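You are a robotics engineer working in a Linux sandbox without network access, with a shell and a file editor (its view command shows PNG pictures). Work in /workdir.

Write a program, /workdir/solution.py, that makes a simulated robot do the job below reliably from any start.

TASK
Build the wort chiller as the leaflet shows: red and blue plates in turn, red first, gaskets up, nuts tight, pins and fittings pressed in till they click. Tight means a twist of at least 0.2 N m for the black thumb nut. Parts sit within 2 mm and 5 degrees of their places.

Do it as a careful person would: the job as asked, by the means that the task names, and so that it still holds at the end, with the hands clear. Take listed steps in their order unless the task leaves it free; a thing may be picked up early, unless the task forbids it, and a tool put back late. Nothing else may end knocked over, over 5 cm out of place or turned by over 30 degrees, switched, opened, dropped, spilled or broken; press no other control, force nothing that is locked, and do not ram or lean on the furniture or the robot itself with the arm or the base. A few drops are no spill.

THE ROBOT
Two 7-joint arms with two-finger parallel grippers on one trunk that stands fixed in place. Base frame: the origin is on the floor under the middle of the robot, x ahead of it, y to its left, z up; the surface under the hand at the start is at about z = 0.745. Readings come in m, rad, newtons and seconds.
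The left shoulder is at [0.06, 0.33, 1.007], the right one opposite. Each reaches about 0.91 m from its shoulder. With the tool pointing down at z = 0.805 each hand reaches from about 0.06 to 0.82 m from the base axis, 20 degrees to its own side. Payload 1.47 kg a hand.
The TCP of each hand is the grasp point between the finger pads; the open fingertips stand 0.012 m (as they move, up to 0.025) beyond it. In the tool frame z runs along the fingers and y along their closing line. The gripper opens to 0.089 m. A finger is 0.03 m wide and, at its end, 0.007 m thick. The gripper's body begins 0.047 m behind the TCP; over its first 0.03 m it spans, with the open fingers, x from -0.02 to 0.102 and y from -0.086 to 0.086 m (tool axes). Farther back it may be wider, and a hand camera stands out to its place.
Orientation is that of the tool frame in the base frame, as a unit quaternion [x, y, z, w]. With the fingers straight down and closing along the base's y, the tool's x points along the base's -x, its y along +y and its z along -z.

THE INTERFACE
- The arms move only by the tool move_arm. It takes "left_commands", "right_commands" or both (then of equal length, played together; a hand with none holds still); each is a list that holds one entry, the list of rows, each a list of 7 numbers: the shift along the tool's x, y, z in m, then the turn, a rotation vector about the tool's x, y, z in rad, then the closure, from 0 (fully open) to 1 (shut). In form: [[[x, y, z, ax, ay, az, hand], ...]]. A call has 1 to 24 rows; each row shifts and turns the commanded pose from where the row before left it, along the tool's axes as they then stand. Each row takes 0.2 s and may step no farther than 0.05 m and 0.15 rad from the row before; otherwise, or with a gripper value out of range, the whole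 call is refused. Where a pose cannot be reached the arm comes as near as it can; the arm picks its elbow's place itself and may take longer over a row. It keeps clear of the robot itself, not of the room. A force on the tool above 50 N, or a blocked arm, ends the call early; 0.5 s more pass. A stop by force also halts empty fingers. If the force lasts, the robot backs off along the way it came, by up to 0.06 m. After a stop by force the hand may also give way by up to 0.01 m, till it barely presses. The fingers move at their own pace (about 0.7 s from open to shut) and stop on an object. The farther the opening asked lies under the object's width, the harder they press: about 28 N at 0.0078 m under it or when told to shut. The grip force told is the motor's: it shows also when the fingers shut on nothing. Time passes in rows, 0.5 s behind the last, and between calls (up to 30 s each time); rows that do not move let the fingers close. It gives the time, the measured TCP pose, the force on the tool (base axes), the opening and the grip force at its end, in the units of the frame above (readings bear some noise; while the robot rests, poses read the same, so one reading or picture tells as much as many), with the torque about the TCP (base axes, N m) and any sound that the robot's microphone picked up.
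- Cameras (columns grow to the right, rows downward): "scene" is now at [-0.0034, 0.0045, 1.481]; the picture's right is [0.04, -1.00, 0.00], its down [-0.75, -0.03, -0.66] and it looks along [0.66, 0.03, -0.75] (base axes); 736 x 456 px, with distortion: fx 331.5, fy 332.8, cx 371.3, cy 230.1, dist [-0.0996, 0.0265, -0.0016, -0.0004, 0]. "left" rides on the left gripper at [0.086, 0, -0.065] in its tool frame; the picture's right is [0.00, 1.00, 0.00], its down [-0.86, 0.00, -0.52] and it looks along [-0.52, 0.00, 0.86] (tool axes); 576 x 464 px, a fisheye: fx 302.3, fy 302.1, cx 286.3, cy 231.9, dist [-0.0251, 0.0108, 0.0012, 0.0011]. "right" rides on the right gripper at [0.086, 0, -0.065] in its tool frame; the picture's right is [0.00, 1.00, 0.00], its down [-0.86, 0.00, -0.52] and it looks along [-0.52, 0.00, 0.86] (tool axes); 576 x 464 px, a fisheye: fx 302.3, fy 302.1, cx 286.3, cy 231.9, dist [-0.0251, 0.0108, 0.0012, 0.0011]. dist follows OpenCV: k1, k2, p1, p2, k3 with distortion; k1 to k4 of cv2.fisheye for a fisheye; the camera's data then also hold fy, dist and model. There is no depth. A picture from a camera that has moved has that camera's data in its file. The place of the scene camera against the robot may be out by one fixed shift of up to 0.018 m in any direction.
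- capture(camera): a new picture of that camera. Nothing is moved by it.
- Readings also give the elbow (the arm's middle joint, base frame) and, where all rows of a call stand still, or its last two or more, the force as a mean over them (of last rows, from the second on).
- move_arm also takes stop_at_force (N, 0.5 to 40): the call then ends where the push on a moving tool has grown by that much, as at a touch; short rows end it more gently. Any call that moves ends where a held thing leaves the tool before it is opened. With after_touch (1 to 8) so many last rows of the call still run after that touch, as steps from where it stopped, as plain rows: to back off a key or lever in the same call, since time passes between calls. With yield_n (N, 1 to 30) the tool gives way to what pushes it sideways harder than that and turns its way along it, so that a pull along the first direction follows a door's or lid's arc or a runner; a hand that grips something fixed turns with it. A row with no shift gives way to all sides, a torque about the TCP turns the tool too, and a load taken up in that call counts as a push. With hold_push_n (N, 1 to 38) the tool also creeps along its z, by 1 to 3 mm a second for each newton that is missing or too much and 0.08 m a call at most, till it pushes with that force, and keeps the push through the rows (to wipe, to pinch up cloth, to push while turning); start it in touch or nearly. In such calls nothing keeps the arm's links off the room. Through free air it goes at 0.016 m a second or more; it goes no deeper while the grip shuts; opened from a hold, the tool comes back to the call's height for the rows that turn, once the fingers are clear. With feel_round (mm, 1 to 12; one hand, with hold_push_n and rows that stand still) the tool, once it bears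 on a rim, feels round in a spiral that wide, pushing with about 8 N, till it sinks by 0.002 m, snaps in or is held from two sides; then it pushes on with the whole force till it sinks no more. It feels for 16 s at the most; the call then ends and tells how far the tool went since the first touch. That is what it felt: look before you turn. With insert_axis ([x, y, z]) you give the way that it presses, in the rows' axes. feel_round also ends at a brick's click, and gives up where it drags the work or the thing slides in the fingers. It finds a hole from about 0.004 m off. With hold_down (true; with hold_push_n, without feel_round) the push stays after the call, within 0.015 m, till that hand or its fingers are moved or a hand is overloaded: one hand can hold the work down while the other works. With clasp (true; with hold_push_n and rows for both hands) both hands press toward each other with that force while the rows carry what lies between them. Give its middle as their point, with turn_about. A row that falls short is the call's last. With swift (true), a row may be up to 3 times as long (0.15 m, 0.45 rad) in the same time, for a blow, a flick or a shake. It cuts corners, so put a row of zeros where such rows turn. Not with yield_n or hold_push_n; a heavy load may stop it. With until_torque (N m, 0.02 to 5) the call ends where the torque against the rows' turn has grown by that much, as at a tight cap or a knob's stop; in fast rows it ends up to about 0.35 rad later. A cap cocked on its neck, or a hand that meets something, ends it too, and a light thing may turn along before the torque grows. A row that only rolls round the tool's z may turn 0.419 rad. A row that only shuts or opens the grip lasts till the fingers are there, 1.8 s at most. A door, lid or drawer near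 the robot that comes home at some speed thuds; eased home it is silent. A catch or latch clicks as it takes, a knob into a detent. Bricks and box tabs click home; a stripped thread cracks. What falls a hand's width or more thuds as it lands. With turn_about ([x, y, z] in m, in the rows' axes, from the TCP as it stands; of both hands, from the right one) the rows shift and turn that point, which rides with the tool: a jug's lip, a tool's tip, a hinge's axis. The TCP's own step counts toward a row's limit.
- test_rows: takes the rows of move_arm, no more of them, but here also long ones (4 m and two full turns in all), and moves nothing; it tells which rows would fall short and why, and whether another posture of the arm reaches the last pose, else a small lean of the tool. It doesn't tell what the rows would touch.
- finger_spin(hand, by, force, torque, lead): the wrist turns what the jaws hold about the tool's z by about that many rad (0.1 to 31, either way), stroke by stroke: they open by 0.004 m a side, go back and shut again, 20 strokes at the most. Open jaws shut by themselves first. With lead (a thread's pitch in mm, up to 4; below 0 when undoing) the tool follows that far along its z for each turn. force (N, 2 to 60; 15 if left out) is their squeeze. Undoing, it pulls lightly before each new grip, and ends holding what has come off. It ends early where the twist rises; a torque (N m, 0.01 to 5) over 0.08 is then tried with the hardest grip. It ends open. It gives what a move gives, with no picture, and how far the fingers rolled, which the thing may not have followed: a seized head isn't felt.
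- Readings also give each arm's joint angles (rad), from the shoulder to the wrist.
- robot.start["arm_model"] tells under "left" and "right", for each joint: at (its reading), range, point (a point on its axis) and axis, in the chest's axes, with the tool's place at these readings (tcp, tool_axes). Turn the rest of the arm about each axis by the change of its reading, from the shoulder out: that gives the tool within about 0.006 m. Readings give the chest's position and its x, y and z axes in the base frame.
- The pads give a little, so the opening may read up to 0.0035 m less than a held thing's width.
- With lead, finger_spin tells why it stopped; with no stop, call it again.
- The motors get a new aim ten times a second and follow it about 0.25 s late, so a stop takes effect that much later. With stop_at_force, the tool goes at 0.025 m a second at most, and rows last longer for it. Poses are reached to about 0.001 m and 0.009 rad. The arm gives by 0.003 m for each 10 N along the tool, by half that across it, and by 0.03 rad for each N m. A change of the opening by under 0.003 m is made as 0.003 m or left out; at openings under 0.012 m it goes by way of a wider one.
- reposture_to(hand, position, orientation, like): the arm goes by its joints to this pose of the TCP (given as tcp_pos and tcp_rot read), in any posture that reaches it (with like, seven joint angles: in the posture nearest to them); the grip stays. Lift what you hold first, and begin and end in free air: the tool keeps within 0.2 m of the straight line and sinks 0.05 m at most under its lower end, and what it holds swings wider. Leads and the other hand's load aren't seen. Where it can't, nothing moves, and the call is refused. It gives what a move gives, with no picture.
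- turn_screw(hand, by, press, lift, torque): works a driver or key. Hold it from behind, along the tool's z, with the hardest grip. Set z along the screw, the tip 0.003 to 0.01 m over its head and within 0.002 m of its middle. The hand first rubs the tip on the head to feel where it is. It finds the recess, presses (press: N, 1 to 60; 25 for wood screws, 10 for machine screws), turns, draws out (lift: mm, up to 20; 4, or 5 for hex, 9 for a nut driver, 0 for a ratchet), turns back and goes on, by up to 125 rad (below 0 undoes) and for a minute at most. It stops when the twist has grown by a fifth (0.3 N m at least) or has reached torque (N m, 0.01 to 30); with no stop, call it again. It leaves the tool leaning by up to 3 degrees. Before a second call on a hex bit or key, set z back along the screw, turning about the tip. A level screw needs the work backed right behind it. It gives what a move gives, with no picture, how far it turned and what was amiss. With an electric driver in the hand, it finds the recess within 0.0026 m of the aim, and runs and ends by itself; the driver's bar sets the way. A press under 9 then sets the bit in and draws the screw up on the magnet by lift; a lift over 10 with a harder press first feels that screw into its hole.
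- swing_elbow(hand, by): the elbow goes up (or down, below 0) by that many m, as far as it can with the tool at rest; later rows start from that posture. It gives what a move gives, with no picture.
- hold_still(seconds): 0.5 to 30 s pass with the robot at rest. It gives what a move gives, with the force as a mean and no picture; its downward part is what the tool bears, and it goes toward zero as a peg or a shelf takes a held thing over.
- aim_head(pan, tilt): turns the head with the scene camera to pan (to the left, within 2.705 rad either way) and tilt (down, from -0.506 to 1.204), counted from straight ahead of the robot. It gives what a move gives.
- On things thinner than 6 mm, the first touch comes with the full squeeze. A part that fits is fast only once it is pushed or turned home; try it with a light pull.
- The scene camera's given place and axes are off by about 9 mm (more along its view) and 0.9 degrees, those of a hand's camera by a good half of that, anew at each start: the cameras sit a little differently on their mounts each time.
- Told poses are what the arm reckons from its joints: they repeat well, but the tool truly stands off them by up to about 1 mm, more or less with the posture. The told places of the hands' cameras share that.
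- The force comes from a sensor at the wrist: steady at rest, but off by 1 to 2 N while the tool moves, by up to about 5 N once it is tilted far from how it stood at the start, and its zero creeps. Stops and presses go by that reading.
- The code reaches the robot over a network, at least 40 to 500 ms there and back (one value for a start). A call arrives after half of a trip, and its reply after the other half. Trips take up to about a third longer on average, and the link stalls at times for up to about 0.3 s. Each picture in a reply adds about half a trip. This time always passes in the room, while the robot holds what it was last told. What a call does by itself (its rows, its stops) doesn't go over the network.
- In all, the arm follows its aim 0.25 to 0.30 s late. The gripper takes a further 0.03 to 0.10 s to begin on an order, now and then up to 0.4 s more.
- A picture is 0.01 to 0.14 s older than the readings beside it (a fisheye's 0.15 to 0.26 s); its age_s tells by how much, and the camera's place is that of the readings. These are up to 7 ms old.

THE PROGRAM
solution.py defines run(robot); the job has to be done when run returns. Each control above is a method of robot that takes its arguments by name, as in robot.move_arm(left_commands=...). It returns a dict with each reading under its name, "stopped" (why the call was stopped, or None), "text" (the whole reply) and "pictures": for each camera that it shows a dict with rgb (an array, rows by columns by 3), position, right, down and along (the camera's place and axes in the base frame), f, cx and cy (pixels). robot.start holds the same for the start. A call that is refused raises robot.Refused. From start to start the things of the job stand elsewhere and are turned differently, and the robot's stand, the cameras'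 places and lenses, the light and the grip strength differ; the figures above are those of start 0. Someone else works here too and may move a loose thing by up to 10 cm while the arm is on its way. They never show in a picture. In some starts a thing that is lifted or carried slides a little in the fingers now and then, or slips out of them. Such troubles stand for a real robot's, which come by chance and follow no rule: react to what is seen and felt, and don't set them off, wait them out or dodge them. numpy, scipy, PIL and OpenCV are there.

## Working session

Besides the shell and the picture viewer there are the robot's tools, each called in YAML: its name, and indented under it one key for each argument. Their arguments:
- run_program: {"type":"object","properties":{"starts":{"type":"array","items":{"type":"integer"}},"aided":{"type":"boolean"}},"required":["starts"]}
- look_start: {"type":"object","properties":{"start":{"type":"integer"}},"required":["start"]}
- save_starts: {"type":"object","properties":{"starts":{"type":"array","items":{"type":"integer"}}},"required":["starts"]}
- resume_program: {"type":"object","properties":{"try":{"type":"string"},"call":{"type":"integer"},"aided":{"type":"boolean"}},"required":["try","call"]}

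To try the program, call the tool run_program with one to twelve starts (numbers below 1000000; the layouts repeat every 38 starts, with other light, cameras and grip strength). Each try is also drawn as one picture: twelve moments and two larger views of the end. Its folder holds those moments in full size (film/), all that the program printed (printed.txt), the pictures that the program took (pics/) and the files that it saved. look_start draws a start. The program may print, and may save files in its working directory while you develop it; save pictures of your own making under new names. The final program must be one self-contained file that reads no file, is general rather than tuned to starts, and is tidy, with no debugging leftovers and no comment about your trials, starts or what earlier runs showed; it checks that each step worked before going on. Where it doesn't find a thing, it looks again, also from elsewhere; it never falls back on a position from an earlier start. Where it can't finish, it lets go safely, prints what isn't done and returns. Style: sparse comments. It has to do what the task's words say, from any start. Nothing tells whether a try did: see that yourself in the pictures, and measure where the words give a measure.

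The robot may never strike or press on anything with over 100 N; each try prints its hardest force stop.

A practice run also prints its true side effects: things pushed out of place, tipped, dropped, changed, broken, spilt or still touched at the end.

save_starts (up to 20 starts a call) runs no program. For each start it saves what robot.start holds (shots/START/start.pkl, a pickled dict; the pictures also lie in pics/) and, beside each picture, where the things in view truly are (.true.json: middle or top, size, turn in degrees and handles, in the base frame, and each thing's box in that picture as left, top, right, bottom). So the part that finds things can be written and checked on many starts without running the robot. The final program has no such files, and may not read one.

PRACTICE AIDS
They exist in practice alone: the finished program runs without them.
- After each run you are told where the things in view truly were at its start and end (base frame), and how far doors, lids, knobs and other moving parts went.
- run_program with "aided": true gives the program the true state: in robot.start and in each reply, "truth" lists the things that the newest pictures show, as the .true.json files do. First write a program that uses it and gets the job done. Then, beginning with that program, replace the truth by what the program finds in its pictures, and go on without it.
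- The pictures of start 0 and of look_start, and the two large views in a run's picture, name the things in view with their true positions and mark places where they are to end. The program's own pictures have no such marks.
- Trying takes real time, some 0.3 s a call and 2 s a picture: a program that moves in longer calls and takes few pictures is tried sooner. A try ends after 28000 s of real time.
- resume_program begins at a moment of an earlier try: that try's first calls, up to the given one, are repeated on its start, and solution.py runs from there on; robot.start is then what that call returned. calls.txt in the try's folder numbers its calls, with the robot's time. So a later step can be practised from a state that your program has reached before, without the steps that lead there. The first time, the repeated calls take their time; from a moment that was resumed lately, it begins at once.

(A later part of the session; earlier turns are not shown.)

```bash
cd /workdir/dev; cat p4_motion.py p5_bench.py p6_stock.py
```

```text
# ---------------------------------------------------------------- the arms

STRETCH = 0.644  # shoulder to wrist, with the elbow still a little bent


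class Trouble(Exception):
    """A step did not work out."""


class Slipped(Trouble):
    """A part has left the hand."""


def between(a, b, t):
    return Pose(a.p + t * (b.p - a.p), a.R @ exp_rot(t * log_rot(a.R.T @ b.R)))


class Kinematics:
    def __init__(self, model, chest):
        self.at, self.range = np.array(model['at']), np.array(model['range'])
        self.points, self.axes = np.array(model['point']) + chest, unit(np.array(model['axis']))
        u, _, vt = np.linalg.svd(np.array(model['tool_axes']).T)
        self.tool = Pose(np.array(model['tcp']) + chest, u @ vt)

    def forward(self, q):
        """The tool's pose, and a point and the direction of each joint's axis."""
        R, t, points, axes = np.eye(3), np.zeros(3), np.zeros((7, 3)), np.zeros((7, 3))
        for i in range(7):
            points[i], axes[i] = R @ self.points[i] + t, R @ self.axes[i]
            R = R @ exp_rot(self.axes[i] * (q[i] - self.at[i]))
            t = points[i] - R @ self.points[i]
        return Pose(R @ self.tool.p + t, R @ self.tool.R), points, axes

    def solve(self, goal, q, swing=0.):
        q = np.array(q, float)
        for _ in range(40):
            tool, points, axes = self.forward(q)
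            error = np.r_[goal.p - tool.p, 0.3 * log_rot(goal.R @ tool.R.T), 0.1 * (swing - q[2])]
            J = np.vstack([np.cross(axes, tool.p - points).T, 0.3 * axes.T, 0.1 * np.eye(7)[2]])
            step = np.linalg.solve(J.T @ J + 1e-4 * np.eye(7), J.T @ error)
            q += step * min(1, 0.4 / np.abs(step).max())
            if np.abs(step).max() < 1e-3:
                break
        q[6] = wrap(q[6])
        inside = (q > self.range[:, 0] + 0.08).all() and (q < self.range[:, 1] - 0.08).all()
        return q if inside and norm(error[:6]) < 2e-3 and norm(points[5] - points[0]) < STRETCH else None

    def links(self, q):
        """The tool's pose, and points along the arm's middle line."""
        tool, points, _ = self.forward(q)
        chain = np.vstack([points[[3, 5, 6]], tool((0, 0, -0.15))])
        return tool, np.vstack([np.linspace(a, b, 4) for a, b in zip(chain, chain[1:])])


class Arm:
    def __init__(self, robot, side):
        self.robot, self.side, self.sign = robot, side, 1 if side == 'left' else -1
        self.kin = Kinematics(robot.start['arm_model'][side], np.array(robot.start['chest position']))
        self.shoulder = self.kin.points[0]
        self.closure, self.mount, self.clicked = 0., NOMINAL_MOUNT, False
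        self.load, self.hold, self.width, self.seat, self.last_view = None, None, 0, None, None
        self.read(robot.start)

    def read(self, reply, aim=None):
        get = lambda name: np.array(reply[f'{self.side}_{name}'], float)
        self.pose = Pose(get('tcp_pos'), Rotation.from_quat(get('tcp_rot')).as_matrix())
        self.q, self.force, self.gap = get('joint angles'), get('contact_force'), float(get('finger_gap'))
        self.twist = get('moment')[2]
        self.text, self.stopped = reply['text'], reply['stopped']
        self.clicked |= 'heard' in self.text and ('snap' in self.text or 'click' in self.text)
        self.aim = self.pose if aim is None or self.stopped or 'short' in self.text else aim
        if self.load:
            self.load.pose = self.pose @ self.hold
            if self.closure == 1 and (self.gap < self.width - 3 * MM or 'left the tool' in self.text):
                raise Slipped(f'the {self.load.kind} slipped out of the hand')
        return reply

    def posture(self, goal):
        if norm(goal((0, 0, -0.247)) - self.shoulder) > STRETCH + 0.08:
            return None
        azimuth = np.arctan2(goal.R[0, 1], -goal.R[1, 1])
        bearing = np.arctan2(*(goal.p - self.shoulder)[1::-1])
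        return self.kin.solve(goal, [self.sign * -bearing, 0.4, 0, 1.6, 0, 1.0, self.sign * wrap(azimuth - bearing)])

    def send(self, rows, **options):
        rows = [[float(v) for v in row] for row in rows]
        return self.robot.move_arm(**{f'{self.side}_commands': [rows]}, **options)

    def move(self, *goals, gap=None, step=0.04, **options):
        """Goes through the poses on straight lines; the fingers go to the gap on the way."""
        if gap is not None:
            self.closure = 1 - gap / FULL_GAP
        path = [self.aim]
        for goal in goals:
            last = path[-1]
            n = int(max(norm(goal.p - last.p) / step, norm(log_rot(last.R.T @ goal.R)) / 0.13)) + 1
            path += [between(last, goal, (i + 1) / n) for i in range(n)]
        for i in range(0, len(path) - 1, 24):
            piece = path[i:i + 25]
            steps = [a.inv() @ b for a, b in zip(piece, piece[1:])]
            self.read(self.send([[*s.p, *log_rot(s.R), self.closure] for s in steps], **options), piece[-1])
            if self.stopped:
                break
        return not self.stopped

    def grip(self, gap):
        self.closure = 1 - gap / FULL_GAP
        self.read(self.send([[0, 0, 0, 0, 0, 0, self.closure]]), self.aim)

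    def roll(self, by, gap, shift=(0, 0, 0), rate=0.415, **options):
        """Sets the fingers, then turns the tool about its own axis."""
        self.closure = 1 - gap / FULL_GAP
        n = int(abs(by) / rate) + 1
        rows = [[0] * 6] + [[*(shift @ self.pose.R), 0, 0, 0]] * int(np.any(shift)) + [[0, 0, 0, 0, 0, by / n]] * n + [[0] * 6]
        self.read(self.send([row + [self.closure] for row in rows], **options))

    def lower(self, depth, force, **options):
        return self.move(self.aim.raised(-depth), stop_at_force=force, **options)

    def wiggle(self):
        """Circles while bearing down a little, so that a rim resting on a tip slips over it."""
        middle = self.aim.raised(-3 * MM)
        circle = [middle.shifted(2 * MM * np.array([np.cos(a), np.sin(a), 0])) for a in np.arange(14) * PI / 6]
        self.move(*circle, middle.raised(-2 * MM), stop_at_force=8)

    def settle(self, goal, point=(0, 0, 0)):
        """Goes to the goal and takes out the sideways error of a point that rides on the tool."""
        self.move(goal)
        for _ in range(3):
            self.rest()
            error = (goal(point) - self.pose(point)) * [1, 1, 0]
            if norm(error) < 0.45 * MM:
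                break
            self.move(self.aim.shifted(0.75 * error))

    def jump(self, goal, q):
        self.read(self.robot.reposture_to(hand=self.side, position=goal.p.tolist(), like=q.tolist(),
                                          orientation=Rotation.from_matrix(goal.R).as_quat().tolist()), goal)

    def rest(self, seconds=0.5):
        self.read(self.robot.hold_still(seconds=seconds), self.aim)

    def look(self):
        self.rest()
        self.last_view = self.view(self.robot.capture(camera=self.side))
        return self.last_view

    def preview(self, tool):
        view = copy(self.last_view)
        view.tool, view.mount, view.gap = tool, self.mount, self.gap
        return view

    def view(self, reply):
        data = reply['pictures'][self.side]
        return View(data, Pose(self.pose.p, told_pose(data).R @ NOMINAL_MOUNT.R.T), self.mount, self.gap)
# ---------------------------------------------------------------- the table and the ways over it

CRUISE = TABLE_Z + 0.11


class Bench:
    """What stands on the table, and how the arms get about over it."""

    def __init__(self, robot):
        self.robot, self.arms = robot, [Arm(robot, side) for side in ('left', 'right')]
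        self.table, self.active = None, None
        self.loose, self.built, self.fixed = [], [], []

    @property
    def things(self):
        return self.loose + self.built + self.fixed

    def room(self, points):
        """Distance from the walls at the table's left and back, and from the leaflet that leans there."""
        x, y, z = self.table.inv()(points).T
        leaflet = np.maximum(0.9 * (0.065 + 0.45 * z - x), np.abs(y) - 0.25)
        return np.min([0.534 - y, 0.6 + y, 0.3 - x, leaflet], axis=0)

    def clearance(self, points, ignore=()):
        least = self.room(points).min()
        low = points[points[:, 2] < CRUISE + 0.02]
        for part in self.things:
            near = low[norm(low - part.pose.p) < part.radius + 0.02]
            if len(near) and part not in ignore:
                least = min(least, part.distance(near).min())
        return least

    def bulk(self, arm):
        points = hand_points(round(arm.gap / MM), 10 * MM)
        return np.vstack([points, arm.hold(skin(arm.load.shape, 10 * MM))]) if arm.load else points

    def aloft(self, arm, pose, rise=0.):
        lowest = pose(self.bulk(arm))[:, 2].min()
        inward = unit((arm.shoulder - pose.p) * [1, 1, 0])
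        return pose.raised(max(CRUISE + rise - lowest, 0)).shifted(0.5 * rise * inward)

    def swing_is_free(self, arm, first, last):
        bulk, gaps = self.bulk(arm), []
        for q in np.linspace(first, last, 16):
            tool, links = arm.kin.links(q)
            points = tool(bulk)
            gaps.append(min(self.room(points).min(), self.room(links).min() - 0.055,
                            points[:, 2].min() - (CRUISE - 0.025)))
        return min(gaps) > min(0.015, gaps[0] - 0.003, gaps[-1] - 0.003)

    def swing(self, arm, goal):
        """Goes by the joints to a pose over the goal, on a way that has been checked."""
        for rise in (0, 0.025, 0.06, 0.11):
            start, end = self.aloft(arm, arm.aim, rise), self.aloft(arm, goal, rise)
            first, last = arm.kin.solve(start, arm.q, arm.q[2]), arm.posture(end)
            if first is not None and last is not None and self.swing_is_free(arm, first, last):
                if norm(start.p - arm.aim.p) > MM:
                    arm.move(self.aloft(arm, arm.aim), start)
                try:
                    arm.jump(end, last)
                    return not arm.stopped
                except self.robot.Refused:
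                    continue
        return False

    def parking(self, arm):
        ahead = self.table.R[:, 0]
        return Pose(arm.shoulder + 0.33 * ahead, pointing(self.table.yaw))

    def park(self, arm):
        if not self.swing(arm, self.parking(arm)):
            raise Trouble(f'the {arm.side} arm has no free way back')

    def travel(self, arm, goal):
        if self.active not in (arm, None):
            self.park(self.active)
        self.active = arm
        if not self.swing(arm, goal):
            self.park(arm)
            if not self.swing(arm, goal):
                raise Trouble(f'the {arm.side} arm has no free way')
        if norm(goal.p - arm.aim.p) > MM and not arm.move(self.aloft(arm, goal), goal):
            raise Trouble(f'the {arm.side} hand met something on its way')

    def find_table(self, views):
        _, table = candidates(views, 'table', flat(0.5, 0, 0), (0.9, 1.2), 1, cell=10 * MM)[0]
        refine([(v, table) for v in views], [], [Freedom(table.pose, (20, 20, 0, 0, 0, 3), [(table, 'pose')])], (12, 8, 5))
        ahead = table.pose.R[:, 0] @ table.pose.p > 0
        self.table = table.pose @ flat(0, 0, 0, 0 if ahead else PI)

    def tour(self, turn=0.):
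        """Pictures of each half of the table from several sides."""
        views = {arm: [] for arm in self.arms}
        for side, arms in ((-1, self.arms[::-1]), (1, self.arms)):
            for x, y, z, azimuth, gap in ((-.18, .03, .18, 0, FULL_GAP), (-.15, .2, .15, -90, FULL_GAP),
                                          (-.12, .33, .17, 0, FULL_GAP), (-.15, .31, .15, 80, .05),
                                          (-.15, .27, .16, 140, .025)):
                goal = self.table @ Pose((x, side * y, z), pointing(side * np.radians(azimuth) + turn))
                arm = next((a for a in arms if a.posture(goal) is not None), None)
                if arm:
                    self.travel(arm, goal)
                    if abs(arm.gap - gap) > 3 * MM and not arm.load:
                        arm.grip(gap)
                    views[arm].append(arm.look())
        return views
# ---------------------------------------------------------------- keeping track of the parts

STOCK = {'red plate': 4, 'blue plate': 4, 'cover': 1, 'base': 1, 'holder': 1, 'thermometer': 1, 'pin': 2, 'nut': 4,
         'red fitting': 2, 'blue fitting': 2}
SOCKETS = {'pin': [flat(-HOLDER_PITCH, 0, 6 * MM), flat(0, 0, 6 * MM)], 'thermometer': [flat(HOLDER_PITCH, 0, 29 * MM)]}
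ROUND = ('pin', 'nut', 'red fitting', 'blue fitting', 'thermometer')
SURE = 0.58


def leeway(part):
    return 4, 4, 0.7, 0.2, 0.2, 0 if part.kind in ROUND else 3


class Store(Bench):
    """Finds the parts, and finds them again when they have been moved."""

    def known(self, kind):
        return [p for p in self.things + [a.load for a in self.arms if a.load] if p.kind == kind]

    def lacking(self):
        return [kind for kind, count in STOCK.items() if len(self.known(kind)) < count]

    def calibrate(self, arm, views):
        mount_by_fingers(views)
        plates = [p for kind in ('red plate', 'blue plate')
                  for score, p in candidates(views, kind, self.table @ flat(-0.09, 0, 0), (0.21, 0.53), 4) if score > 0.35]
        good = len(plates) > 1 and mount_by_plates(views, plates) > 0.8
        arm.mount = views[0].mount
        return good

    def survey(self):
        first = {arm: arm.view(self.robot.start) for arm in self.arms}
        self.find_table(list(first.values()))
        for arm in self.arms:
            self.park(arm)
        views = self.tour()
        self.arms = [arm for arm in self.arms if len(views[arm]) > 2]
        if not all([self.calibrate(arm, views[arm]) for arm in self.arms]):
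            more = self.tour(turn=0.5)
            views = {arm: views[arm] + more[arm] for arm in self.arms}
            if not all([self.calibrate(arm, views[arm]) for arm in self.arms]):
                raise Trouble('the hand cameras could not be calibrated')
        for arm in self.arms:
            first[arm].mount = arm.mount
        views = [view for arm in self.arms for view in views[arm]]
        self.find_table(views + [first[arm] for arm in self.arms])
        self.restock(views)

    def guesses(self, views, kind, around):
        if kind in SOCKETS:
            return [Part(kind, holder.pose @ socket) for holder in self.known('holder') for socket in SOCKETS[kind]]
        region, half = self.table @ flat(-0.09, 0, 0), (0.215, 0.525)
        if around is not None:
            region, half = Pose(around, self.table.R), [0.13 + Part(kind, Pose()).radius] * 2
        return [part for score, part in candidates(views, kind, region, half, STOCK[kind] + 10) if score > 0.3]

    def vacant(self, part):
        x, y, _ = self.table.inv()(part.pose.p)
        probe = part.pose([(0, 0, 3 * MM), (0, 0, 17 * MM)])
        beneath = ('holder',) if part.kind in SOCKETS else ('rest',) if 'plate' in part.kind else ()
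        return abs(x) < 0.3 and abs(y) < 0.52 and all(p.distance(probe).min() > 3 * MM
                                                      for p in self.things if p.kind not in beneath)

    def enter(self, part):
        {'base': self.built, 'holder': self.fixed}.get(part.kind, self.loose).append(part)
        if 'plate' in part.kind:
            self.fixed.append(Part('rest', part.pose))

    def confirm(self, views, part):
        """Fits a part where it was last seen; it is struck off the list if the pictures don't show it there."""
        before = part.pose
        if fit(views, [part], self.things, leeway(part)) > SURE - 0.08:
            return True
        self.loose = [p for p in self.loose if p is not part]
        self.fixed = [p for p in self.fixed if p is not part and norm(p.pose.p - before.p) > 0.02]
        part.pose = before
        return False

    def collect(self, views, around=None):
        """Enters the missing parts that the pictures show; gives the places that are worth a closer look."""
        hints = []
        for kind in self.lacking():
            for part in self.guesses(views, kind, around):
                if len(self.known(kind)) < STOCK[kind] and self.vacant(part):
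                    guess = Part(kind, part.pose)
                    if fit(nearest(views, part), [part], self.things, leeway(part)) > SURE:
                        self.enter(part)
                    else:
                        hints.append(guess)
        return [p.pose.p for p in hints if p.kind in self.lacking() and self.vacant(p)]

    def look_at(self, point, height=0.13, skip=0):
        """A picture of a place from above; skip picks another side to see it from."""
        options = []
        for arm in sorted(self.arms, key=lambda a: (a.load is not None, norm(a.shoulder - point))):
            bearing = np.arctan2(*(point - arm.shoulder)[1::-1])
            for turn, back in product((0, 1.2, -1.2, 2.4), (0, 0.05, 0.1)):
                goal = Pose((*point[:2], TABLE_Z + height), pointing(bearing + turn, 2 * back))
                goal = goal.shifted(-back * goal.R[:, 0] * [1, 1, 0])
                if (arm, turn) not in [o[:2] for o in options] and arm.posture(self.aloft(arm, goal)) is not None \
                        and self.room(goal(self.bulk(arm))).min() > 0.01:
                    options.append((arm, turn, self.aloft(arm, goal)))
        if not options:
            return []
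        arm, _, goal = options[skip % len(options)]
        self.travel(arm, goal)
        if not arm.load and arm.gap < 0.06:
            arm.grip(FULL_GAP)
        return [arm.look()]

    def restock(self, views, around=None):
        """Looks, and looks again from elsewhere, till no part is missing."""
        hints = self.collect(views, around)
        for k in range(2 if around is not None else 0):
            if self.lacking():
                views = views + self.look_at(around, 0.2, k)
                self.recheck(views[-1:], around, 0.25)
                hints = self.collect(views[1:] or views, around)
        for turn in (0.5, -0.5, None):
            for point in hints[:4]:
                if self.lacking():
                    self.collect(self.look_at(point) or views, point)
            if not self.lacking() or turn is None:
                break
            views = [view for own in self.tour(turn).values() for view in own]
            self.recheck(views, self.table.p, 1)
            hints = self.collect(views)
        if self.lacking():
            raise Trouble('not found: ' + ', '.join(self.lacking()))

    def recheck(self, views, around, radius):
        """Makes sure that the things in plain view round a place are still where they were."""
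        for part in self.known('holder') + list(self.loose):
            others = [p for p in self.things if p is not part]
            marks = part.pose(skin(part.shape[:1], 1)[1::2] + UP * 2 * MM)
            seen = [v for v in nearest(views, part) if v.shows(marks, others).all()]
            if seen and norm((part.pose.p - around)[:2]) < radius:
                self.confirm(seen, part)
```

```bash
cd /workdir/dev; cat p7_job.py; cat y0.py y2.py y3.py y4.py build.sh ed.py
```

```text
# ---------------------------------------------------------------- the job

# width in the grip, opening on the way there, height of the fingertips over the part's foot (mm)
GRIPS = {'pin': (8, 24, 31), 'plate': (52, 59, -2), 'cover': (22, 36, 13.5), 'nut': (24, 36, 4),
         'fitting': (18, 30, 7), 'thermometer': (32, 44, 0)}
# heights over the seat at which a part is still clear, and at which it has surely been taken (mm)
ENTRIES = {'pin': (12, 9), 'nut': (16, 14), 'fitting': (13, 9.5), 'thermometer': (26, 15)}
LEANS = np.radians([0, 8, -6, 15, -12, 22, 30, 38])
STACK_TOP, NUT_GAP, ROLL = BASE_H + 8 * PLATE_H, 0.033, 2.85


def grip_of(part):
    return np.array(GRIPS[part.kind.split()[-1]]) * MM


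def grasp(part, azimuth, lean, cant):
    """The tool's pose in the frame of a part that it holds; cant leans it across the jaws, away from a wall."""
    width, _, low = grip_of(part)
    R = pointing(azimuth, lean) @ exp_rot([cant, 0, 0])
    nearer = -0.025 * np.cos(azimuth) if 'plate' in part.kind and lean > 0.6 else 0
    return Pose((nearer, 0, low + 0.014 * np.sin(abs(lean)) - abs(cant) * width / 2) - R[:, 2] * fingertip(width), R)


def upright(pose):
    return flat(*pose.p, pose.yaw)


class Job(Store):
    @property
    def base(self):
        return self.built[0]

    def strain(self, arm, tool, gap, ignore, top):
        """How awkward a pose is for an arm: infinite where it is out of reach or too tight."""
        q = arm.posture(tool)
        if q is None or abs(q[6]) > 2.7 or arm.kin.solve(Pose((*tool.p[:2], max(top, tool.p[2])), tool.R), q) is None:
            return np.inf
        links = arm.kin.links(q)[1]
        room = min(self.clearance(tool(hand_points(round(gap / MM))), ignore), self.room(links).min() - 0.05)
        stretch = norm(links[3] - arm.shoulder)
        return np.inf if room < 1.5 * MM else max(8 * MM - room, 0) / (3 * MM) + max(stretch - 0.61, 0) / 0.02

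    def ways(self, arm, part, seat, lean, cant):
        """Ways to take a part and to hold it on its seat, as (strain, grasp, turned seat)."""
        width, opening, _ = grip_of(part)
        ignore = [part] + [p for p in self.known('rest') if 'plate' in part.kind]
        count = 24 if part.kind in ROUND else 4 if part.kind == 'cover' else 2
        azimuths = np.arange(count) * 2 * PI / count
        grasps = [grasp(part, a, lean, cant) for a in azimuths]
        top = CRUISE + 0.004 + max(grasps[0].p[2], 0.03) + 0.02 * (part.kind == 'thermometer')
        takes = [self.strain(arm, upright(part.pose) @ g, opening, ignore, top) for g in grasps]
        if min(takes) == np.inf:
            return []
        place = (self.base.pose @ seat).raised(6 * MM * ('plate' in part.kind))
        puts = [self.strain(arm, place @ g, width + 9 * MM, ignore, top) for g in grasps]
        return [(takes[i] + puts[j] + 0.02 * abs(wrap(azimuths[j] - azimuths[i] + place.yaw - part.pose.yaw)),
                 grasps[i], seat @ flat(0, 0, 0, azimuths[j] - azimuths[i]))
                for i, j in product(range(count), repeat=2) if part.kind in ROUND or (i - j) % (count // 2) == 0]

    def plan(self, kind, seat):
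        """The arm, the part and the grasp that strain least; an upright tool and the busy arm are preferred."""
        parts = [p for p in self.loose if p.kind == kind]
        choices = list(product(self.arms, parts, LEANS, (0, 0.1, -0.1) if 'plate' in kind else (0,)))
        extras = [(8 if kind in ROUND else 4) * abs(lean) + (lean < 0) + 25 * abs(cant) + (arm is not self.active)
                  + 0.1 * norm(part.pose.p - arm.shoulder) for arm, part, lean, cant in choices]
        best = (np.inf,)
        for k in np.argsort(extras):
            if extras[k] > best[0] - 0.5:
                break
            arm, part, lean, cant = choices[k]
            options = [(cost + extras[k], arm, part, *way) for cost, *way in self.ways(arm, part, seat, lean, cant)]
            best = min([best] + options, key=lambda option: option[0])
        if best[0] == np.inf:
            raise Trouble(f'no hand can take a {kind} to its place')
        return best[1:]

    def fetch(self, kind, seat):
        """Picks up a part for a seat on the base; gives the arm, and the seat turned to suit the hand."""
        for _ in range(6):
            if self.active and self.active.load:
                return self.active, self.active.seat
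            arm, part, hold, arm.seat = self.plan(kind, seat)
            if not (self.approach(arm, part, hold) and self.take(arm, part, hold)) and self.lacking():
                self.restock([arm.last_view], part.pose.p)
        raise Trouble(f'a {kind} could not be picked up')

    def approach(self, arm, part, hold):
        planned, (_, opening, low) = part.pose.p, grip_of(part)
        self.travel(arm, self.aloft(arm, upright(part.pose) @ hold))
        arm.grip(opening)
        view = arm.look()
        self.recheck([view], planned, 0.16)
        if self.lacking() or not self.confirm([view], part) or norm(part.pose.p - planned) > 6 * MM:
            return False
        height = max(s.centre[2] + s.half[2] for s in part.shape) - low
        if not arm.move((upright(part.pose) @ hold).raised(height + 0.02)):
            return False
        return self.confirm([arm.look()], part) and norm(part.pose.p - planned) < 8 * MM

    def take(self, arm, part, hold):
        width, opening, _ = grip_of(part)
        goal = upright(part.pose) @ hold
        arm.move(Pose((*goal.p[:2], arm.aim.p[2]), goal.R), goal, stop_at_force=6)
        if arm.pose.p[2] - goal.p[2] < 2.5 * MM:
            arm.grip(0)
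            if abs(arm.gap - width) < 2.5 * MM:
                self.loose.remove(part)
                arm.load, arm.hold, arm.width = part, arm.pose.inv() @ part.pose, width
                arm.hold.p[1] = 0
                arm.move(arm.aim.raised(0.022), step=0.008)
                arm.move(self.aloft(arm, arm.aim))
                return True
            arm.grip(opening)
        arm.move(self.aloft(arm, arm.pose))
        self.confirm([arm.look()], part)
        return False

    def locate(self, arm, view):
        """Fits what has been built so far as one body, then the lean of each bare pin."""
        marks = [p for p in self.built if p.kind in ('base', 'cover')]
        others, before = self.things + [arm.load] * bool(arm.load), self.base.pose
        self.move_built(flat(*before.p[:2], TABLE_Z, before.yaw))
        before = self.base.pose
        good = fit([view], marks, others, (3, 3, 0.4, 0.1, 0.1, 2), (8, 4, 2.5, 2.5))
        self.move_built(self.base.pose, before, marks)
        if good < 0.5:
            raise Trouble('the base is not where it was')
        for pin in [p for p in self.built if p.kind == 'pin' and len(marks) == 1]:
            before = pin.pose
            if fit([view], [pin], others, (0.2, 0.2, 0.2, 2, 2, 0), frame=before.raised(6 * MM)) < SURE:
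                pin.pose = before

    def move_built(self, pose, before=None, but=()):
        change = pose @ (before or self.base.pose).inv()
        for part in self.built:
            if part not in but:
                part.pose = change @ part.pose

    def measure_load(self, arm, view):
        """Finds how the load sits between the pads, also when it has slid."""
        part = arm.load
        pads = flat(*view.tool((0, 0, 0.015)), np.arctan2(view.tool.R[0, 1], -view.tool.R[1, 1]))
        cant = np.degrees(abs(arm.hold.R[1, 2]))
        sigma = (1.5, 0.3, 1, 0.4 + cant, 3, {'cover': 2}.get(part.kind, 0 if part.kind in ROUND else 0.5))
        best = (0.5, view.tool @ arm.hold)
        for x, z, pitch in sorted(product((0, 1, -1), (0, -1, -2), (0, 1, -1)), key=np.linalg.norm):
            slide = Pose((4 * MM * x, 0, 4 * MM * z), exp_rot([0, 0.1 * pitch, 0]))
            part.pose = pads @ slide @ pads.inv() @ view.tool @ arm.hold
            good = fit([view], [part], self.things, sigma, frame=pads) - 0.05 * norm([x, z, pitch])
            best = max(best, (good, part.pose), key=lambda b: b[0])
            if best[0] > 0.75:
                break
        part.pose, arm.hold = best[1], view.tool.inv() @ best[1]

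    def over(self, arm, seat, height):
        return (upright(self.base.pose) @ seat).raised(height) @ arm.hold.inv()

    def sight(self, arm, seat, height):
        """Holds the load over its seat, or a wide one beside it, and measures both."""
        goal = self.over(arm, seat, height)
        if arm.load.kind not in ROUND:
            marks = self.base.pose([(x * i, y * j, z) for i, j in CORNERS
                                    for x, y, z in ((STUD_X, STUD_Y, STUD_TOP), (PIN_X, 0, 0.069), (0.1, 0.05, 0.025))])
            options = [goal.shifted(self.base.pose.R[:, 1] * d) for d in (0.1, -0.1, 0.12, -0.12)]
            options = [g for g in options if arm.posture(g) is not None and self.room(g(self.bulk(arm))).min() > 0.01]
            goal = max(options, default=goal, key=lambda g: arm.preview(g).shows(
                marks, [Part(arm.load.kind, g @ arm.hold)]).sum() - 5 * norm(g.p - arm.shoulder))
        self.travel(arm, goal)
        view = arm.look()
        self.measure_load(arm, view)
        self.locate(arm, view)

    def left_to_go(self, arm, seat):
        return arm.load.pose.p[2] - self.base.pose(seat.p)[2]

    def release(self, arm, seat, rise):
        part, arm.load = arm.load, None
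        arm.grip(grip_of(part)[0] + 9 * MM)
        arm.aim = arm.pose
        arm.move(arm.aim.raised(rise))
        part.pose = self.base.pose @ seat
        self.built.append(part)
        return part

    def stack(self, kind, level):
        """Lays a plate or the cover over the pins."""
        arm, seat = self.fetch(kind, flat(0, 0, BASE_H + level * PLATE_H))
        clear = STUD_TOP - seat.p[2]
        entry = clear if kind == 'cover' else 12 * MM + PIN_L - seat.p[2]
        for _ in range(3):
            self.sight(arm, seat, clear + 0.022)
            a, b = self.base.pose.inv()([p.pose((0, 0, PIN_L)) for p in self.built if p.kind == 'pin'])
            tips = seat if kind == 'cover' else flat(*(a + b)[:2] / 2, 0, (a - b)[1] / (a - b)[0]) @ seat
            arm.move(self.over(arm, tips, clear + 0.02))
            arm.settle(self.over(arm, tips, entry + 5 * MM), arm.hold.p)
            error = arm.aim.p - self.over(arm, tips, entry + 5 * MM).p
            down = self.over(arm, seat, -4 * MM).shifted(error)
            arm.move(arm.aim.raised(-0.01), down, stop_at_force=4.5, yield_n=1.5)
            if self.left_to_go(arm, seat) > 8.5 * MM:
                arm.wiggle()
                arm.move(down, stop_at_force=6, yield_n=1.5)
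            if self.left_to_go(arm, seat) < 8.5 * MM:
                break
            arm.move(self.aloft(arm, arm.aim))
        else:
            raise Trouble(f'the {kind} does not go over the pins')
        part = self.release(arm, seat, 0.035 + clear)
        view = arm.look()
        good = fit([view], [part], self.things, (2, 2, 2, 0.7, 0.7, 1.5))
        if kind != 'cover':
            self.locate(arm, view)
        off = (self.base.pose @ seat).inv() @ part.pose
        if good < 0.5 or abs(off.p[2]) > 2.5 * MM or off.tilt > 0.03:
            raise Trouble(f'the {kind} does not lie flat')

    def enter_hole(self, arm, seat, force):
        """Lowers a small part till it has gone in, or over, by a few millimetres."""
        clear, taken = np.array(ENTRIES[arm.load.kind.split()[-1]]) * MM
        for attempt in range(4):
            self.sight(arm, seat, clear + 0.026)
            arm.settle(self.over(arm, seat, clear + 4 * MM), arm.hold.p)
            arm.lower(clear + 6 * MM, force, yield_n=1.5)
            if self.left_to_go(arm, seat) > taken and not arm.clicked and attempt:
                arm.read(arm.send([[0] * 6 + [arm.closure]], hold_push_n=8, feel_round=4,
                                  insert_axis=(-arm.pose.R[2]).tolist()))
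            if self.left_to_go(arm, seat) < taken or arm.clicked:
                return
            arm.move(arm.aim.raised(0.025))
        raise Trouble(f'the {arm.load.kind} does not find its place')

    def press_in(self, kind, seat):
        arm, seat = self.fetch(kind, seat)
        arm.clicked = False
        self.enter_hole(arm, seat, 10)
        for _ in range(4):
            if not arm.clicked:
                arm.lower(5 * MM, 15)
        arm.move(arm.aim.raised(max(arm.force[2], 0) / 1400))
        if kind == 'pin':
            arm.settle(self.over(arm, seat, self.left_to_go(arm, seat)), arm.hold((0, 0, 0.04)))
        grip = arm.hold.inv()
        part = self.release(arm, seat, 0.05)
        view = arm.look()
        good = fit([view], [Part(kind, part.pose)], [p for p in self.things if p is not part], (1, 1, 3, 0.5, 0.5, 0))
        self.locate(arm, view)
        for force in (22, 30, 38):
            if not arm.clicked:
                self.push(arm, part, grip.R, force)
        if not arm.clicked:
            raise Trouble(f'the {kind} has not clicked')

    def push(self, arm, part, R, force):
        """Presses on a part's top with the shut fingers."""
        top = max(s.centre[2] + s.half[2] for s in part.shape)
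        lean = np.arccos(min(-R[2, 2], 1))
        touch = upright(part.pose) @ Pose(UP * (top + 5 * MM * np.sin(lean)) - R[:, 2] * fingertip(0), R)
        arm.grip(0)
        arm.settle(touch.raised(6 * MM), (0, 0, fingertip(0)))
        arm.lower(0.045, force)
        arm.move(touch.raised(0.02))

    def put_nut(self, corner):
        arm, seat = self.fetch('nut', flat(corner[0] * STUD_X, corner[1] * STUD_Y, STUD_TOP - NUT_H))
        self.enter_hole(arm, seat, 4)
        nut = self.release(arm, seat, 0.045)
        good = fit([arm.look()], [nut], self.things, (0.7, 0.7, 4, 0.5, 0.5, 0))

    def stance(self, foot):
        """An arm, and the lean, with which the wrist can roll round and round over a nut."""
        for lean in np.radians([0, 2, 4, 6, 9]):
            for arm in sorted(self.arms, key=lambda a: norm(a.shoulder - foot) + 0.02 * (a is not self.active)):
                R = pointing(np.arctan2(*(foot - arm.shoulder)[1::-1]), lean)
                q = arm.posture(Pose(foot + UP * 0.1 - R[:, 2] * fingertip(0.024), R))
                if q is not None:
                    return arm, R, lean
        raise Trouble('a nut is out of reach')

    def tighten(self, corner):
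        stud = flat(corner[0] * STUD_X, corner[1] * STUD_Y, STACK_TOP + COVER_H)
        nut = min(self.known('nut'), key=lambda p: norm(p.pose.p - self.base.pose(stud.p)))
        arm, R, lean = self.stance(self.base.pose(stud.p))
        place = lambda: Pose(self.base.pose(stud.p) + UP * (4.5 * MM + 0.024 * lean) - R[:, 2] * fingertip(0.024)
                             + R[:, 0] * 7 * MM * lean, R)
        self.travel(arm, place().raised(0.045))
        arm.grip(NUT_GAP)
        self.locate(arm, arm.look())
        arm.settle(place().raised(0.022), (0, 0, 0.012))
        if not arm.move(place(), stop_at_force=5):
            raise Trouble('the fingers do not go round a nut')
        self.screw(arm, place())
        arm.grip(NUT_GAP)
        arm.aim = arm.pose
        arm.move(arm.aim.raised(0.045))
        good = fit([arm.look()], [nut], self.things, (0.7, 0.7, 4, 0.5, 0.5, 0))

    def screw(self, arm, place):
        for _ in range(12):
            error = place.p - arm.pose.p
            arm.roll(arm.sign * arm.q[6] - ROLL, NUT_GAP, error * (norm(error) > 0.8 * MM))
            arm.roll(2 * ROLL, 0, until_torque=0.15)
            if arm.stopped:
                break

    def recover(self, trouble):
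        arm = self.active
        if isinstance(trouble, Slipped):
            place, arm.load = arm.load.pose.p, None
            arm.move(self.aloft(arm, arm.pose))
            arm.grip(FULL_GAP)
            self.restock([arm.look()], place)
        elif arm.load:
            arm.move(self.aloft(arm, arm.pose))
        else:
            raise trouble

    def attempt(self, step):
        for _ in range(4):
            try:
                return step()
            except Trouble as trouble:
                self.recover(trouble)
        step()

    def steps(self):
        yield 'finding the parts', self.survey
        for k in (1, -1):
            yield 'a guide pin', partial(self.press_in, 'pin', flat(k * PIN_X, 0, 12 * MM))
        for level in range(8):
            yield f'plate {level + 1}', partial(self.stack, ('red plate', 'blue plate')[level % 2], level)
        yield 'the cover', partial(self.stack, 'cover', 8)
        for corner in CORNERS:
            yield 'putting on a nut', partial(self.put_nut, corner)
        for corner in CORNERS:
            yield 'tightening a nut', partial(self.tighten, corner)
        for i, j in CORNERS:
            kind = 'red fitting' if i == j else 'blue fitting'
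            yield f'a {kind}', partial(self.press_in, kind, flat(i * PORT_X, j * PORT_Y, STACK_TOP + COVER_H))
        yield 'the thermometer', partial(self.press_in, 'thermometer', flat(0, 0, STACK_TOP + BOSS_TOP + 2 * MM))
import pickle, time, traceback
np.set_printoptions(precision=4, suppress=True, linewidth=200)
SHOTS=[]
import builtins
def log(*a,**k):
    with open('log.txt','a') as f: builtins.print(*a,file=f)
_view=Arm.view
def _v(s,reply):
    v=_view(s,reply); d=dict(v.data); d.pop('rgb')
    d.update(png=cv2.imencode('.png',v.data['rgb'])[1],tcp=v.tool.p,gap=v.gap,side=s.side,n=getattr(s.robot,'n',0),mount=(s.mount.p,s.mount.R),truth=reply.get('truth'),name=STAGE[0])
    v.shot=len(SHOTS); SHOTS.append(d)
    with open('shots.pkl','ab') as f: pickle.dump(d,f)
    return v
Arm.view=_v
STAGE=['']
class Log:
    def __init__(s,r): s.r=r; s.start=r.start; s.Refused=r.Refused; s.n=0; s.t=0
    def __getattr__(s,name):
        def f(**k):
            t0=time.time()
            try: r=getattr(s.r,name)(**k)
            except s.Refused as e: log('   REFUSED',name,e); raise
            s.n+=1; s.t=r.get('time_s',s.t); open('times.txt','a').write('%d %s real %.1f sim %.1f %s\n'%(s.n,name,time.time()-t0,s.t,STAGE[0]))
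            extra=[l for l in r['text'].split('\n') if l.strip() and not l.startswith(('left_','right_','time_s','chest','head pan')) and 'joints allow' not in l]
            if name!='capture' and (extra or r.get('stopped')): log('   #%d'%s.n,name,'>>',' | '.join(extra).replace('the force on the tool changed by as much as was asked; the commanded pose now lies on the row\'s line, as far along as the tool got','FORCE')[:300])
            return r
        return f
_fit=fit
def fit(views, parts, others, sigma, reaches=(7, 4, 2.5), frame=None):
    a=parts[0].pose; g=_fit(views,parts,others,sigma,reaches,frame); b=parts[0].pose
    if not QUIET[0]: log('   fit %s%s v%s q%.2f p%s d%s dyaw%.1f tilt%.1f'%(parts[0].kind,'+'*(len(parts)>1),[getattr(v,'shot',-1) for v in views],g,b.p,((b.p-a.p)*1e3).round(1),np.degrees(wrap(b.yaw-a.yaw)),np.degrees(b.tilt)))
    return g
QUIET=[False]
def spy(cls,name,after):
    old=getattr(cls,name)
    def f(s,*a,**k):
        r=old(s,*a,**k); after(s,r,*a,**k); return r
    setattr(cls,name,f)
def quiet(cls,name):
    old=getattr(cls,name)
    def f(s,*a,**k):
        q=QUIET[0]; QUIET[0]=True
        try: return old(s,*a,**k)
        finally: QUIET[0]=q
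    setattr(cls,name,f)
quiet(Store,'collect'); quiet(Store,'recheck')
spy(Store,'enter',lambda s,r,p: log('   enter',p.kind,p.pose.p,round(np.degrees(p.pose.yaw))) if STAGE[0]!='0 finding the parts' else 0)
spy(Store,'confirm',lambda s,r,v,p: r or log('   LOST',p.kind,p.pose.p,[x.shot for x in v]))
spy(Job,'plan',lambda s,r,*a: log('   plan',r[0].side,r[1].kind,r[1].pose.p,'lean %.0f cant %.0f'%(np.degrees(np.arcsin(r[2].R[2,0])),np.degrees(np.arcsin(r[2].R[2,1])))))
spy(Arm,'lower',lambda s,r,d,f,**k: log('   lower %g: left %s F%s gap %.1f'%(f,'%.1f'%((s.load.pose.p[2]-JOB[0].base.pose.p[2]-SEAT[0])*1e3) if s.load else s.pose.p,s.force,s.gap*1e3)))
spy(Arm,'roll',lambda s,r,by,gap,*a,**k: log('   roll %.2f: q7 %.2f p%s F%s tw %.2f gap %.1f'%(by,s.q[6],s.pose.p,s.force,s.twist,s.gap*1e3)) if gap==0 else 0)
spy(Job,'take',lambda s,r,arm,*a: log('   take',r,'gap %.1f F%s'%(arm.gap*1e3,arm.force)))
spy(Job,'fetch',lambda s,r,kind,seat: SEAT.__setitem__(0,seat.p[2]))
spy(Arm,'wiggle',lambda s,r: log('   wiggle: left %.1f F%s'%((s.load.pose.p[2]-JOB[0].base.pose.p[2]-SEAT[0])*1e3,s.force)))
_rel=Job.release
def rel(s,arm,seat,rise):
    log('   release: off %s F%s'%(((arm.load.pose.p-s.base.pose(seat.p))*1e3).round(1),arm.force)); return _rel(s,arm,seat,rise)
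Job.release=rel
_rec=Job.recover
def rec(s,t): log('   TROUBLE',repr(t),'at',s.active.pose.p); print(STAGE[0],repr(t)); return _rec(s,t)
Job.recover=rec
JOB=[None]; SEAT=[0]
def save(job,k):
    d=dict(k=k,table=job.table,loose=job.loose,built=job.built,fixed=job.fixed,active=job.active and job.active.side,arms={a.side:(a.mount,a.closure,a.load,a.hold,a.width,a.seat) for a in job.arms})
    class P(pickle.Pickler):
        def persistent_id(s,o):
            if isinstance(o,Pose): return ('pose',pickle.dumps((o.p,o.R)))
            if isinstance(o,Part): return ('part',pickle.dumps((o.kind,o.pose.p,o.pose.R)))
    with open('state_%d.pkl'%k,'wb') as f: P(f).dump(d)
def load(job,path):
    class U(pickle.Unpickler):
        def persistent_load(s,i):
            a=pickle.loads(i[1]); return Pose(*a) if i[0]=='pose' else Part(a[0],Pose(*a[1:]))
    d=U(open(path,'rb')).load()
    job.table,job.loose,job.built,job.fixed=d['table'],d['loose'],d['built'],d['fixed']; job.arms=[a for a in job.arms if a.side in d['arms']]
    for a in job.arms: a.mount,a.closure,a.load,a.hold,a.width,a.seat=d['arms'][a.side]
    job.active=next((a for a in job.arms if a.side==d['active']),None)
    return d['k']
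LAST=25
def run(robot):
    robot=Log(robot); job=JOB[0]=Job(robot); steps=list(job.steps())
    for k in range(LAST):
        name,step=steps[k]; STAGE[0]='%d %s'%(k,name); log('==',STAGE[0],'call',robot.n,'t %.0f'%robot.t)
        try: job.attempt(step)
        except Exception as e: log(traceback.format_exc()); print(STAGE[0],repr(e)); break
        save(job,k+1)
_screw=Job.screw
COUNT=[0]
def screw(s,arm,place):
    _screw(s,arm,place); COUNT[0]+=1
    arm.grip(NUT_GAP); arm.roll(min(0,arm.sign*arm.q[6]-1.5),NUT_GAP); arm.grip(0); arm.rest(); t0=arm.twist; q0=arm.q[6]
    top=(0.4,0.4,0.4,0.8,0.45)[COUNT[0]-1]; out=[]
    for k in range(24):
        arm.read(arm.send([[0,0,0,0,0,0.12,1],[0]*6+[1]])); out.append('%.2f:%.2f'%(abs(arm.q[6]-q0),arm.twist-t0))
        if abs(arm.twist-t0)>top or arm.sign*arm.q[6]<-2.8: break
    arm.rest(); log('   CURVE t0 %.2f'%t0,' '.join(out),'rest %.2f'%(arm.twist-t0),'F',arm.force)
Job.screw=screw
_steps=Job.steps
def steps(s):
    L=list(_steps(s)); return L[:20]+[L[16]]+L[20:]
Job.steps=steps; LAST=26
#!/bin/bash
# build.sh [extra files]: solution.py = p*_*.py (+ extras)
cd /workdir/dev
python - "$@" <<'PY'
import glob,sys
fs=sorted(glob.glob('p[0-9]*.py'))+sys.argv[1:]
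open('/workdir/solution.py','w').write('\n\n\n'.join(open(f).read().strip('\n') for f in fs)+'\n')
PY
python -m py_compile /workdir/solution.py && wc -l /workdir/solution.py
def sub(f,a,b):
    s=open(f).read(); assert s.count(a)==1,(f,a,s.count(a)); open(f,'w').write(s.replace(a,b))
def redo(f,name,text):
    """replace method/function `name` in file f"""
    import re
    s=open(f).read(); m=re.search(r'^( *)def %s\('%name,s,re.M); ind=len(m.group(1))
    n=re.search(r'\n+(?= {0,%d}\S)'%ind,s[m.end():]); end=m.end()+n.start() if n else len(s.rstrip('\n'))
    open(f,'w').write(s[:m.start()]+text.strip('\n')+s[end:])
```

```bash
cd /workdir/dev; cat dv.py dry.py t16.py; ls ../runs ../runs/017_start79
```

```text
import pickle, sys, time, json, glob
for _f in sorted(glob.glob('/workdir/dev/p[0-9]*.py')): exec(compile(open(_f).read(),_f,'exec'))
from mont import mont
np.set_printoptions(precision=3, suppress=True, linewidth=160)
NOM=Pose((0.0863,0,-0.0648),np.array([[0,1,0],[-0.8557,0,-0.5175],[-0.5175,0,0.8557]]).T/1.0)
u,_,vt=np.linalg.svd(NOM.R); NOM.R=u@vt
def draw(view, traces, scale=2, gamma=0.8):
    im=cv2.resize((255*(view.data['rgb']/255.)**gamma).astype(np.uint8),None,fx=scale,fy=scale,interpolation=cv2.INTER_CUBIC)
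    for t in traces:
        if not len(t): continue
        for u,g in zip(view.project(t.part.pose(t.local)),t.agreement()):
            x,y=np.round((u+0.5)*scale-1).astype(int)
            im[y:y+2,x:x+2]=(0,255,0) if g else (255,0,255)
    return im
def truth(s):
    d={}
    for c in ['scene','left','right']:
        for t in json.load(open(f'/workdir/shots/{s%38}/pics/000_{c}.true.json'))['things']: d[(t['name'],tuple(t['centre']))]=t
    K={'chiller base':'base','red chiller plate':'red plate','blue chiller plate':'blue plate','chiller cover plate':'cover','brass guide pin':'pin','black thumb nut':'nut'}
    return [Part(K[t['name']],flat(*t['centre'][:2],t['foot_top_z'][0],np.radians(t['yaw']))) for t in d.values()]
def oldview(c,mount=NOM):
    return View(c,Pose(c['tcp'],told_pose(c).R@NOM.R.T),mount,c['gap'])
from scipy.spatial import cKDTree
def regress(fn, x0, pairs, others, free, prior=1.0, reaches=(4,3,2.5,2.5), bias=True):
    """fit shape parameters (mm) together with the freedoms; fn(params, view) -> shape"""
    x=np.array(x0,float); b=0.
    for reach in reaches:
        for v,p in pairs: p.shape=fn(x,v)
        if free: refine(pairs,others,free,[reach])
        n=len(x)+1; N=n+6*len(free); rows=[]
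        for v,p in pairs:
            t=Trace(v,p,others,2.0)
            if len(t)<6: continue
            t.measure(reach); r,g=t.residual(); eye=p.pose.inv()(v.pose.p); step=max(2.0*norm(p.pose.p-v.pose.p)/v.focal[0],0.8*MM)
            pts=lambda sh: np.vstack([s.edges(eye,step)[0] for s in sh if s.traced])
            A=pts(p.shape); idx=cKDTree(A).query(t.local)[1]; J=np.zeros((len(t),N))
            for k in range(len(x)):
                B=pts(fn(x+1e-7*np.eye(len(x))[k],v))
                if len(B)!=len(A): B=2*A-pts(fn(x-1e-7*np.eye(len(x))[k],v))
                J[:,k]=(((B-A)[idx]/1e-7)@p.pose.R.T*g).sum(1)
            J[:,len(x)]=-1*bias
            for k,f in enumerate(free):
                j=f.jacobian(t,g)
                if j is not None: J[:,n+6*k:n+6*k+6]=j
            rows.append((J,r,t.weight))
        J,r,w0=(np.concatenate(a) for a in zip(*rows))
        P=np.r_[[1/prior**2]*len(x),10,np.concatenate([f.sigma**-2 for f in free]+[[]])]; X=np.r_[x-x0,0,np.concatenate([f.x for f in free]+[[]])]
        d=np.zeros(N)
        for it in range(5):
            w=0.5*w0/(1+((r+J@d)/(0.2*reach))**2); H=J.T@(J*w[:,None])+np.diag(P); d=-np.linalg.solve(H,J.T@(w*r)+P*X)
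        x=x+d[:len(x)]; b=d[len(x)]
        for k,f in enumerate(free): f.x=f.x+d[n+6*k:n+6*k+6]; f.apply()
    for v,p in pairs: p.shape=fn(x,v)
    print('params',x,'sd',np.sqrt(np.diag(np.linalg.inv(H)))[:len(x)],'bias %.2f med %.2f n %d'%(b,np.median(abs(r+J@d)[w0>.3]),len(r)))
    return x
def start(s): return pickle.load(open(f'/workdir/shots/{s}/start.pkl','rb'))
def start_views(s):
    st=start(s); out=[View(st['pictures']['scene'])]
    for c in ('left','right'):
        d=st['pictures'][c]; out.append(View(d,Pose(st[c+'_tcp_pos'],told_pose(d).R@NOMINAL_MOUNT.R.T),NOMINAL_MOUNT,st[c+'_finger_gap']))
    return out
def shots(run):
    out=[]
    with open(glob.glob(f'/workdir/runs/*{run}*/shots.pkl')[-1] if '/' not in run else run,'rb') as f:
        while True:
            try: d=pickle.load(f)
            except EOFError: break
            d['rgb']=cv2.imdecode(d['png'],1); out.append(d)
    return out
def view_of(d,mount=None): 
    v=View(d,Pose(d['tcp'],told_pose(d).R@NOMINAL_MOUNT.R.T),mount or Pose(*d['mount']),d['gap']); v.side=d['side']; return v
def survey14(s):
    CAL=pickle.load(open('/workdir/dev/cal14.pkl','rb'))
    return [view_of(d,Pose(*CAL[s,d['side']])) for d in shots(f'014_start{s}')[2:]], (flat(0.8,0.01,0.745) if s!=49 else flat(.573,-.562,0.745,-PI/4))
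def crop(v,parts,others,half=50,scale=3,at=None):
    ts=[Trace(v,p,others,2.5) for p in parts]; im=draw(v,ts,scale); u=(v.project(at if at is not None else parts[0].pose((0,0,.015)))*scale).astype(int); h=half*scale
    im=np.pad(im,((h,h),(h,h),(0,0))); u=np.clip(u,0,np.array(im.shape[1::-1])-2*h); return im[u[1]:u[1]+2*h,u[0]:u[0]+2*h]
# dry run of solution.py: perfect kinematic robot, fits stubbed
import sys, os
n=int(sys.argv[1])
import t12, fake
from t12 import *
r0,J0=layout(n)
os.makedirs('/tmp/dry',exist_ok=True); os.chdir('/tmp/dry'); os.system('rm -f /tmp/dry/*')
G={'__name__':'solution'}; exec(compile(open('/workdir/solution.py').read(),'solution.py','exec'),G)
P=lambda p: G['Pose'](p.p,p.R)
def survey(s):
    s.table=P(J0.table); s.arms=[a for a in s.arms if a.side in [b.side for b in J0.arms]]
    for p in J0.things:
        if p.kind!='rest': s.enter(G['Part'](p.kind,P(p.pose)))
    for a in s.arms: s.park(a)
G['Store'].survey=survey; G['_fit']=lambda *a: 1.
if 'LAST' in G: G['LAST']=int(sys.argv[2]) if len(sys.argv)>2 else G['LAST']
class R(Fake):
    turned=0
    def move_arm(s,**k):
        side='left' if 'left_commands' in k else 'right'; job=G['JOB'][0]; arm=next(a for a in job.arms if a.side==side); rows=k[side+'_commands'][0]; stop=None; text=''
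        assert 1<=len(rows)<=24
        for r in rows: assert norm(np.array(r[:3]))<=.05 and (norm(np.array(r[3:6]))<=.15 or (not any(r[:5]) and abs(r[5])<=.419)) and 0<=r[6]<=1,r
        if arm.load and k.get('stop_at_force'):
            left=arm.load.pose.p[2]-job.base.pose.p[2]-G['SEAT'][0]; d=sum(np.array(r[:3]) for r in rows); k[side+'_commands']=[[[*(d*left/norm(d)),0,0,0,rows[0][6]]]]; stop='force'; text='heard: snap'
        if k.get('until_torque'):
            s.turned+=1
            if s.turned%7==0: stop='torque'
        r=Fake.move_arm(s,**k)
        if rows[-1][6]==1:
            tip=Pose(r[side+'_tcp_pos'],Rotation.from_quat(r[side+'_tcp_rot']).as_matrix())((0,0,.018)); near=arm.load or min((p for p in job.loose+job.built if p.kind.split()[-1] in G['GRIPS']),key=lambda p:norm(p.pose((0,0,G['grip_of'](p)[2]))-tip))
            if arm.load or norm(near.pose.p-tip)<.05: s.state[side+'_finger_gap']=r[side+'_finger_gap']=G['grip_of'](near)[0]
        r['stopped']=stop; r['text']=text; return r
r=R(n); t0=time.time(); G['run'](r); print('moves',len(r.log),'short',[l for l in r.log if l[0]=='SHORT'][:5],'%.0fs'%(time.time()-t0))
from dv import *
for s in sys.argv[2:]:
    S=shots(sys.argv[1]+'_start'+s); last=None; print('---',s)
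    for i,d in enumerate(S):
        t=[(tuple(x['centre']),x['tilt']) for x in d['truth'] or [] if 'pin' in x['name'] and 'holder' not in x['name']]
        if len(t)==2 and t!=last and i>12: print(i,d['name'],t); last=t
../runs:
003_start0
004_start0
005_start0
006_start0
007_start0
008_start0
009_start0
010_start0
011_start0
012_start0
013_start0
013_start1
013_start10
013_start11
013_start2
013_start3
013_start4
013_start5
013_start6
013_start7
013_start8
013_start9
014_start41
014_start49
014_start53
014_start55
014_start56
014_start58
014_start69
014_start71
015_start76
015_start87
015_start94
015_start97
016_start76
016_start87
016_start94
016_start97
017_start112
017_start76
017_start79
017_start85

../runs/017_start79:
calls.txt
film
film.png
log.txt
pics
printed.txt
shots.pkl
solution.py
state_1.pkl
state_2.pkl
state_3.pkl
state_4.pkl
state_5.pkl
state_6.pkl
state_7.pkl
state_8.pkl
times.txt
```

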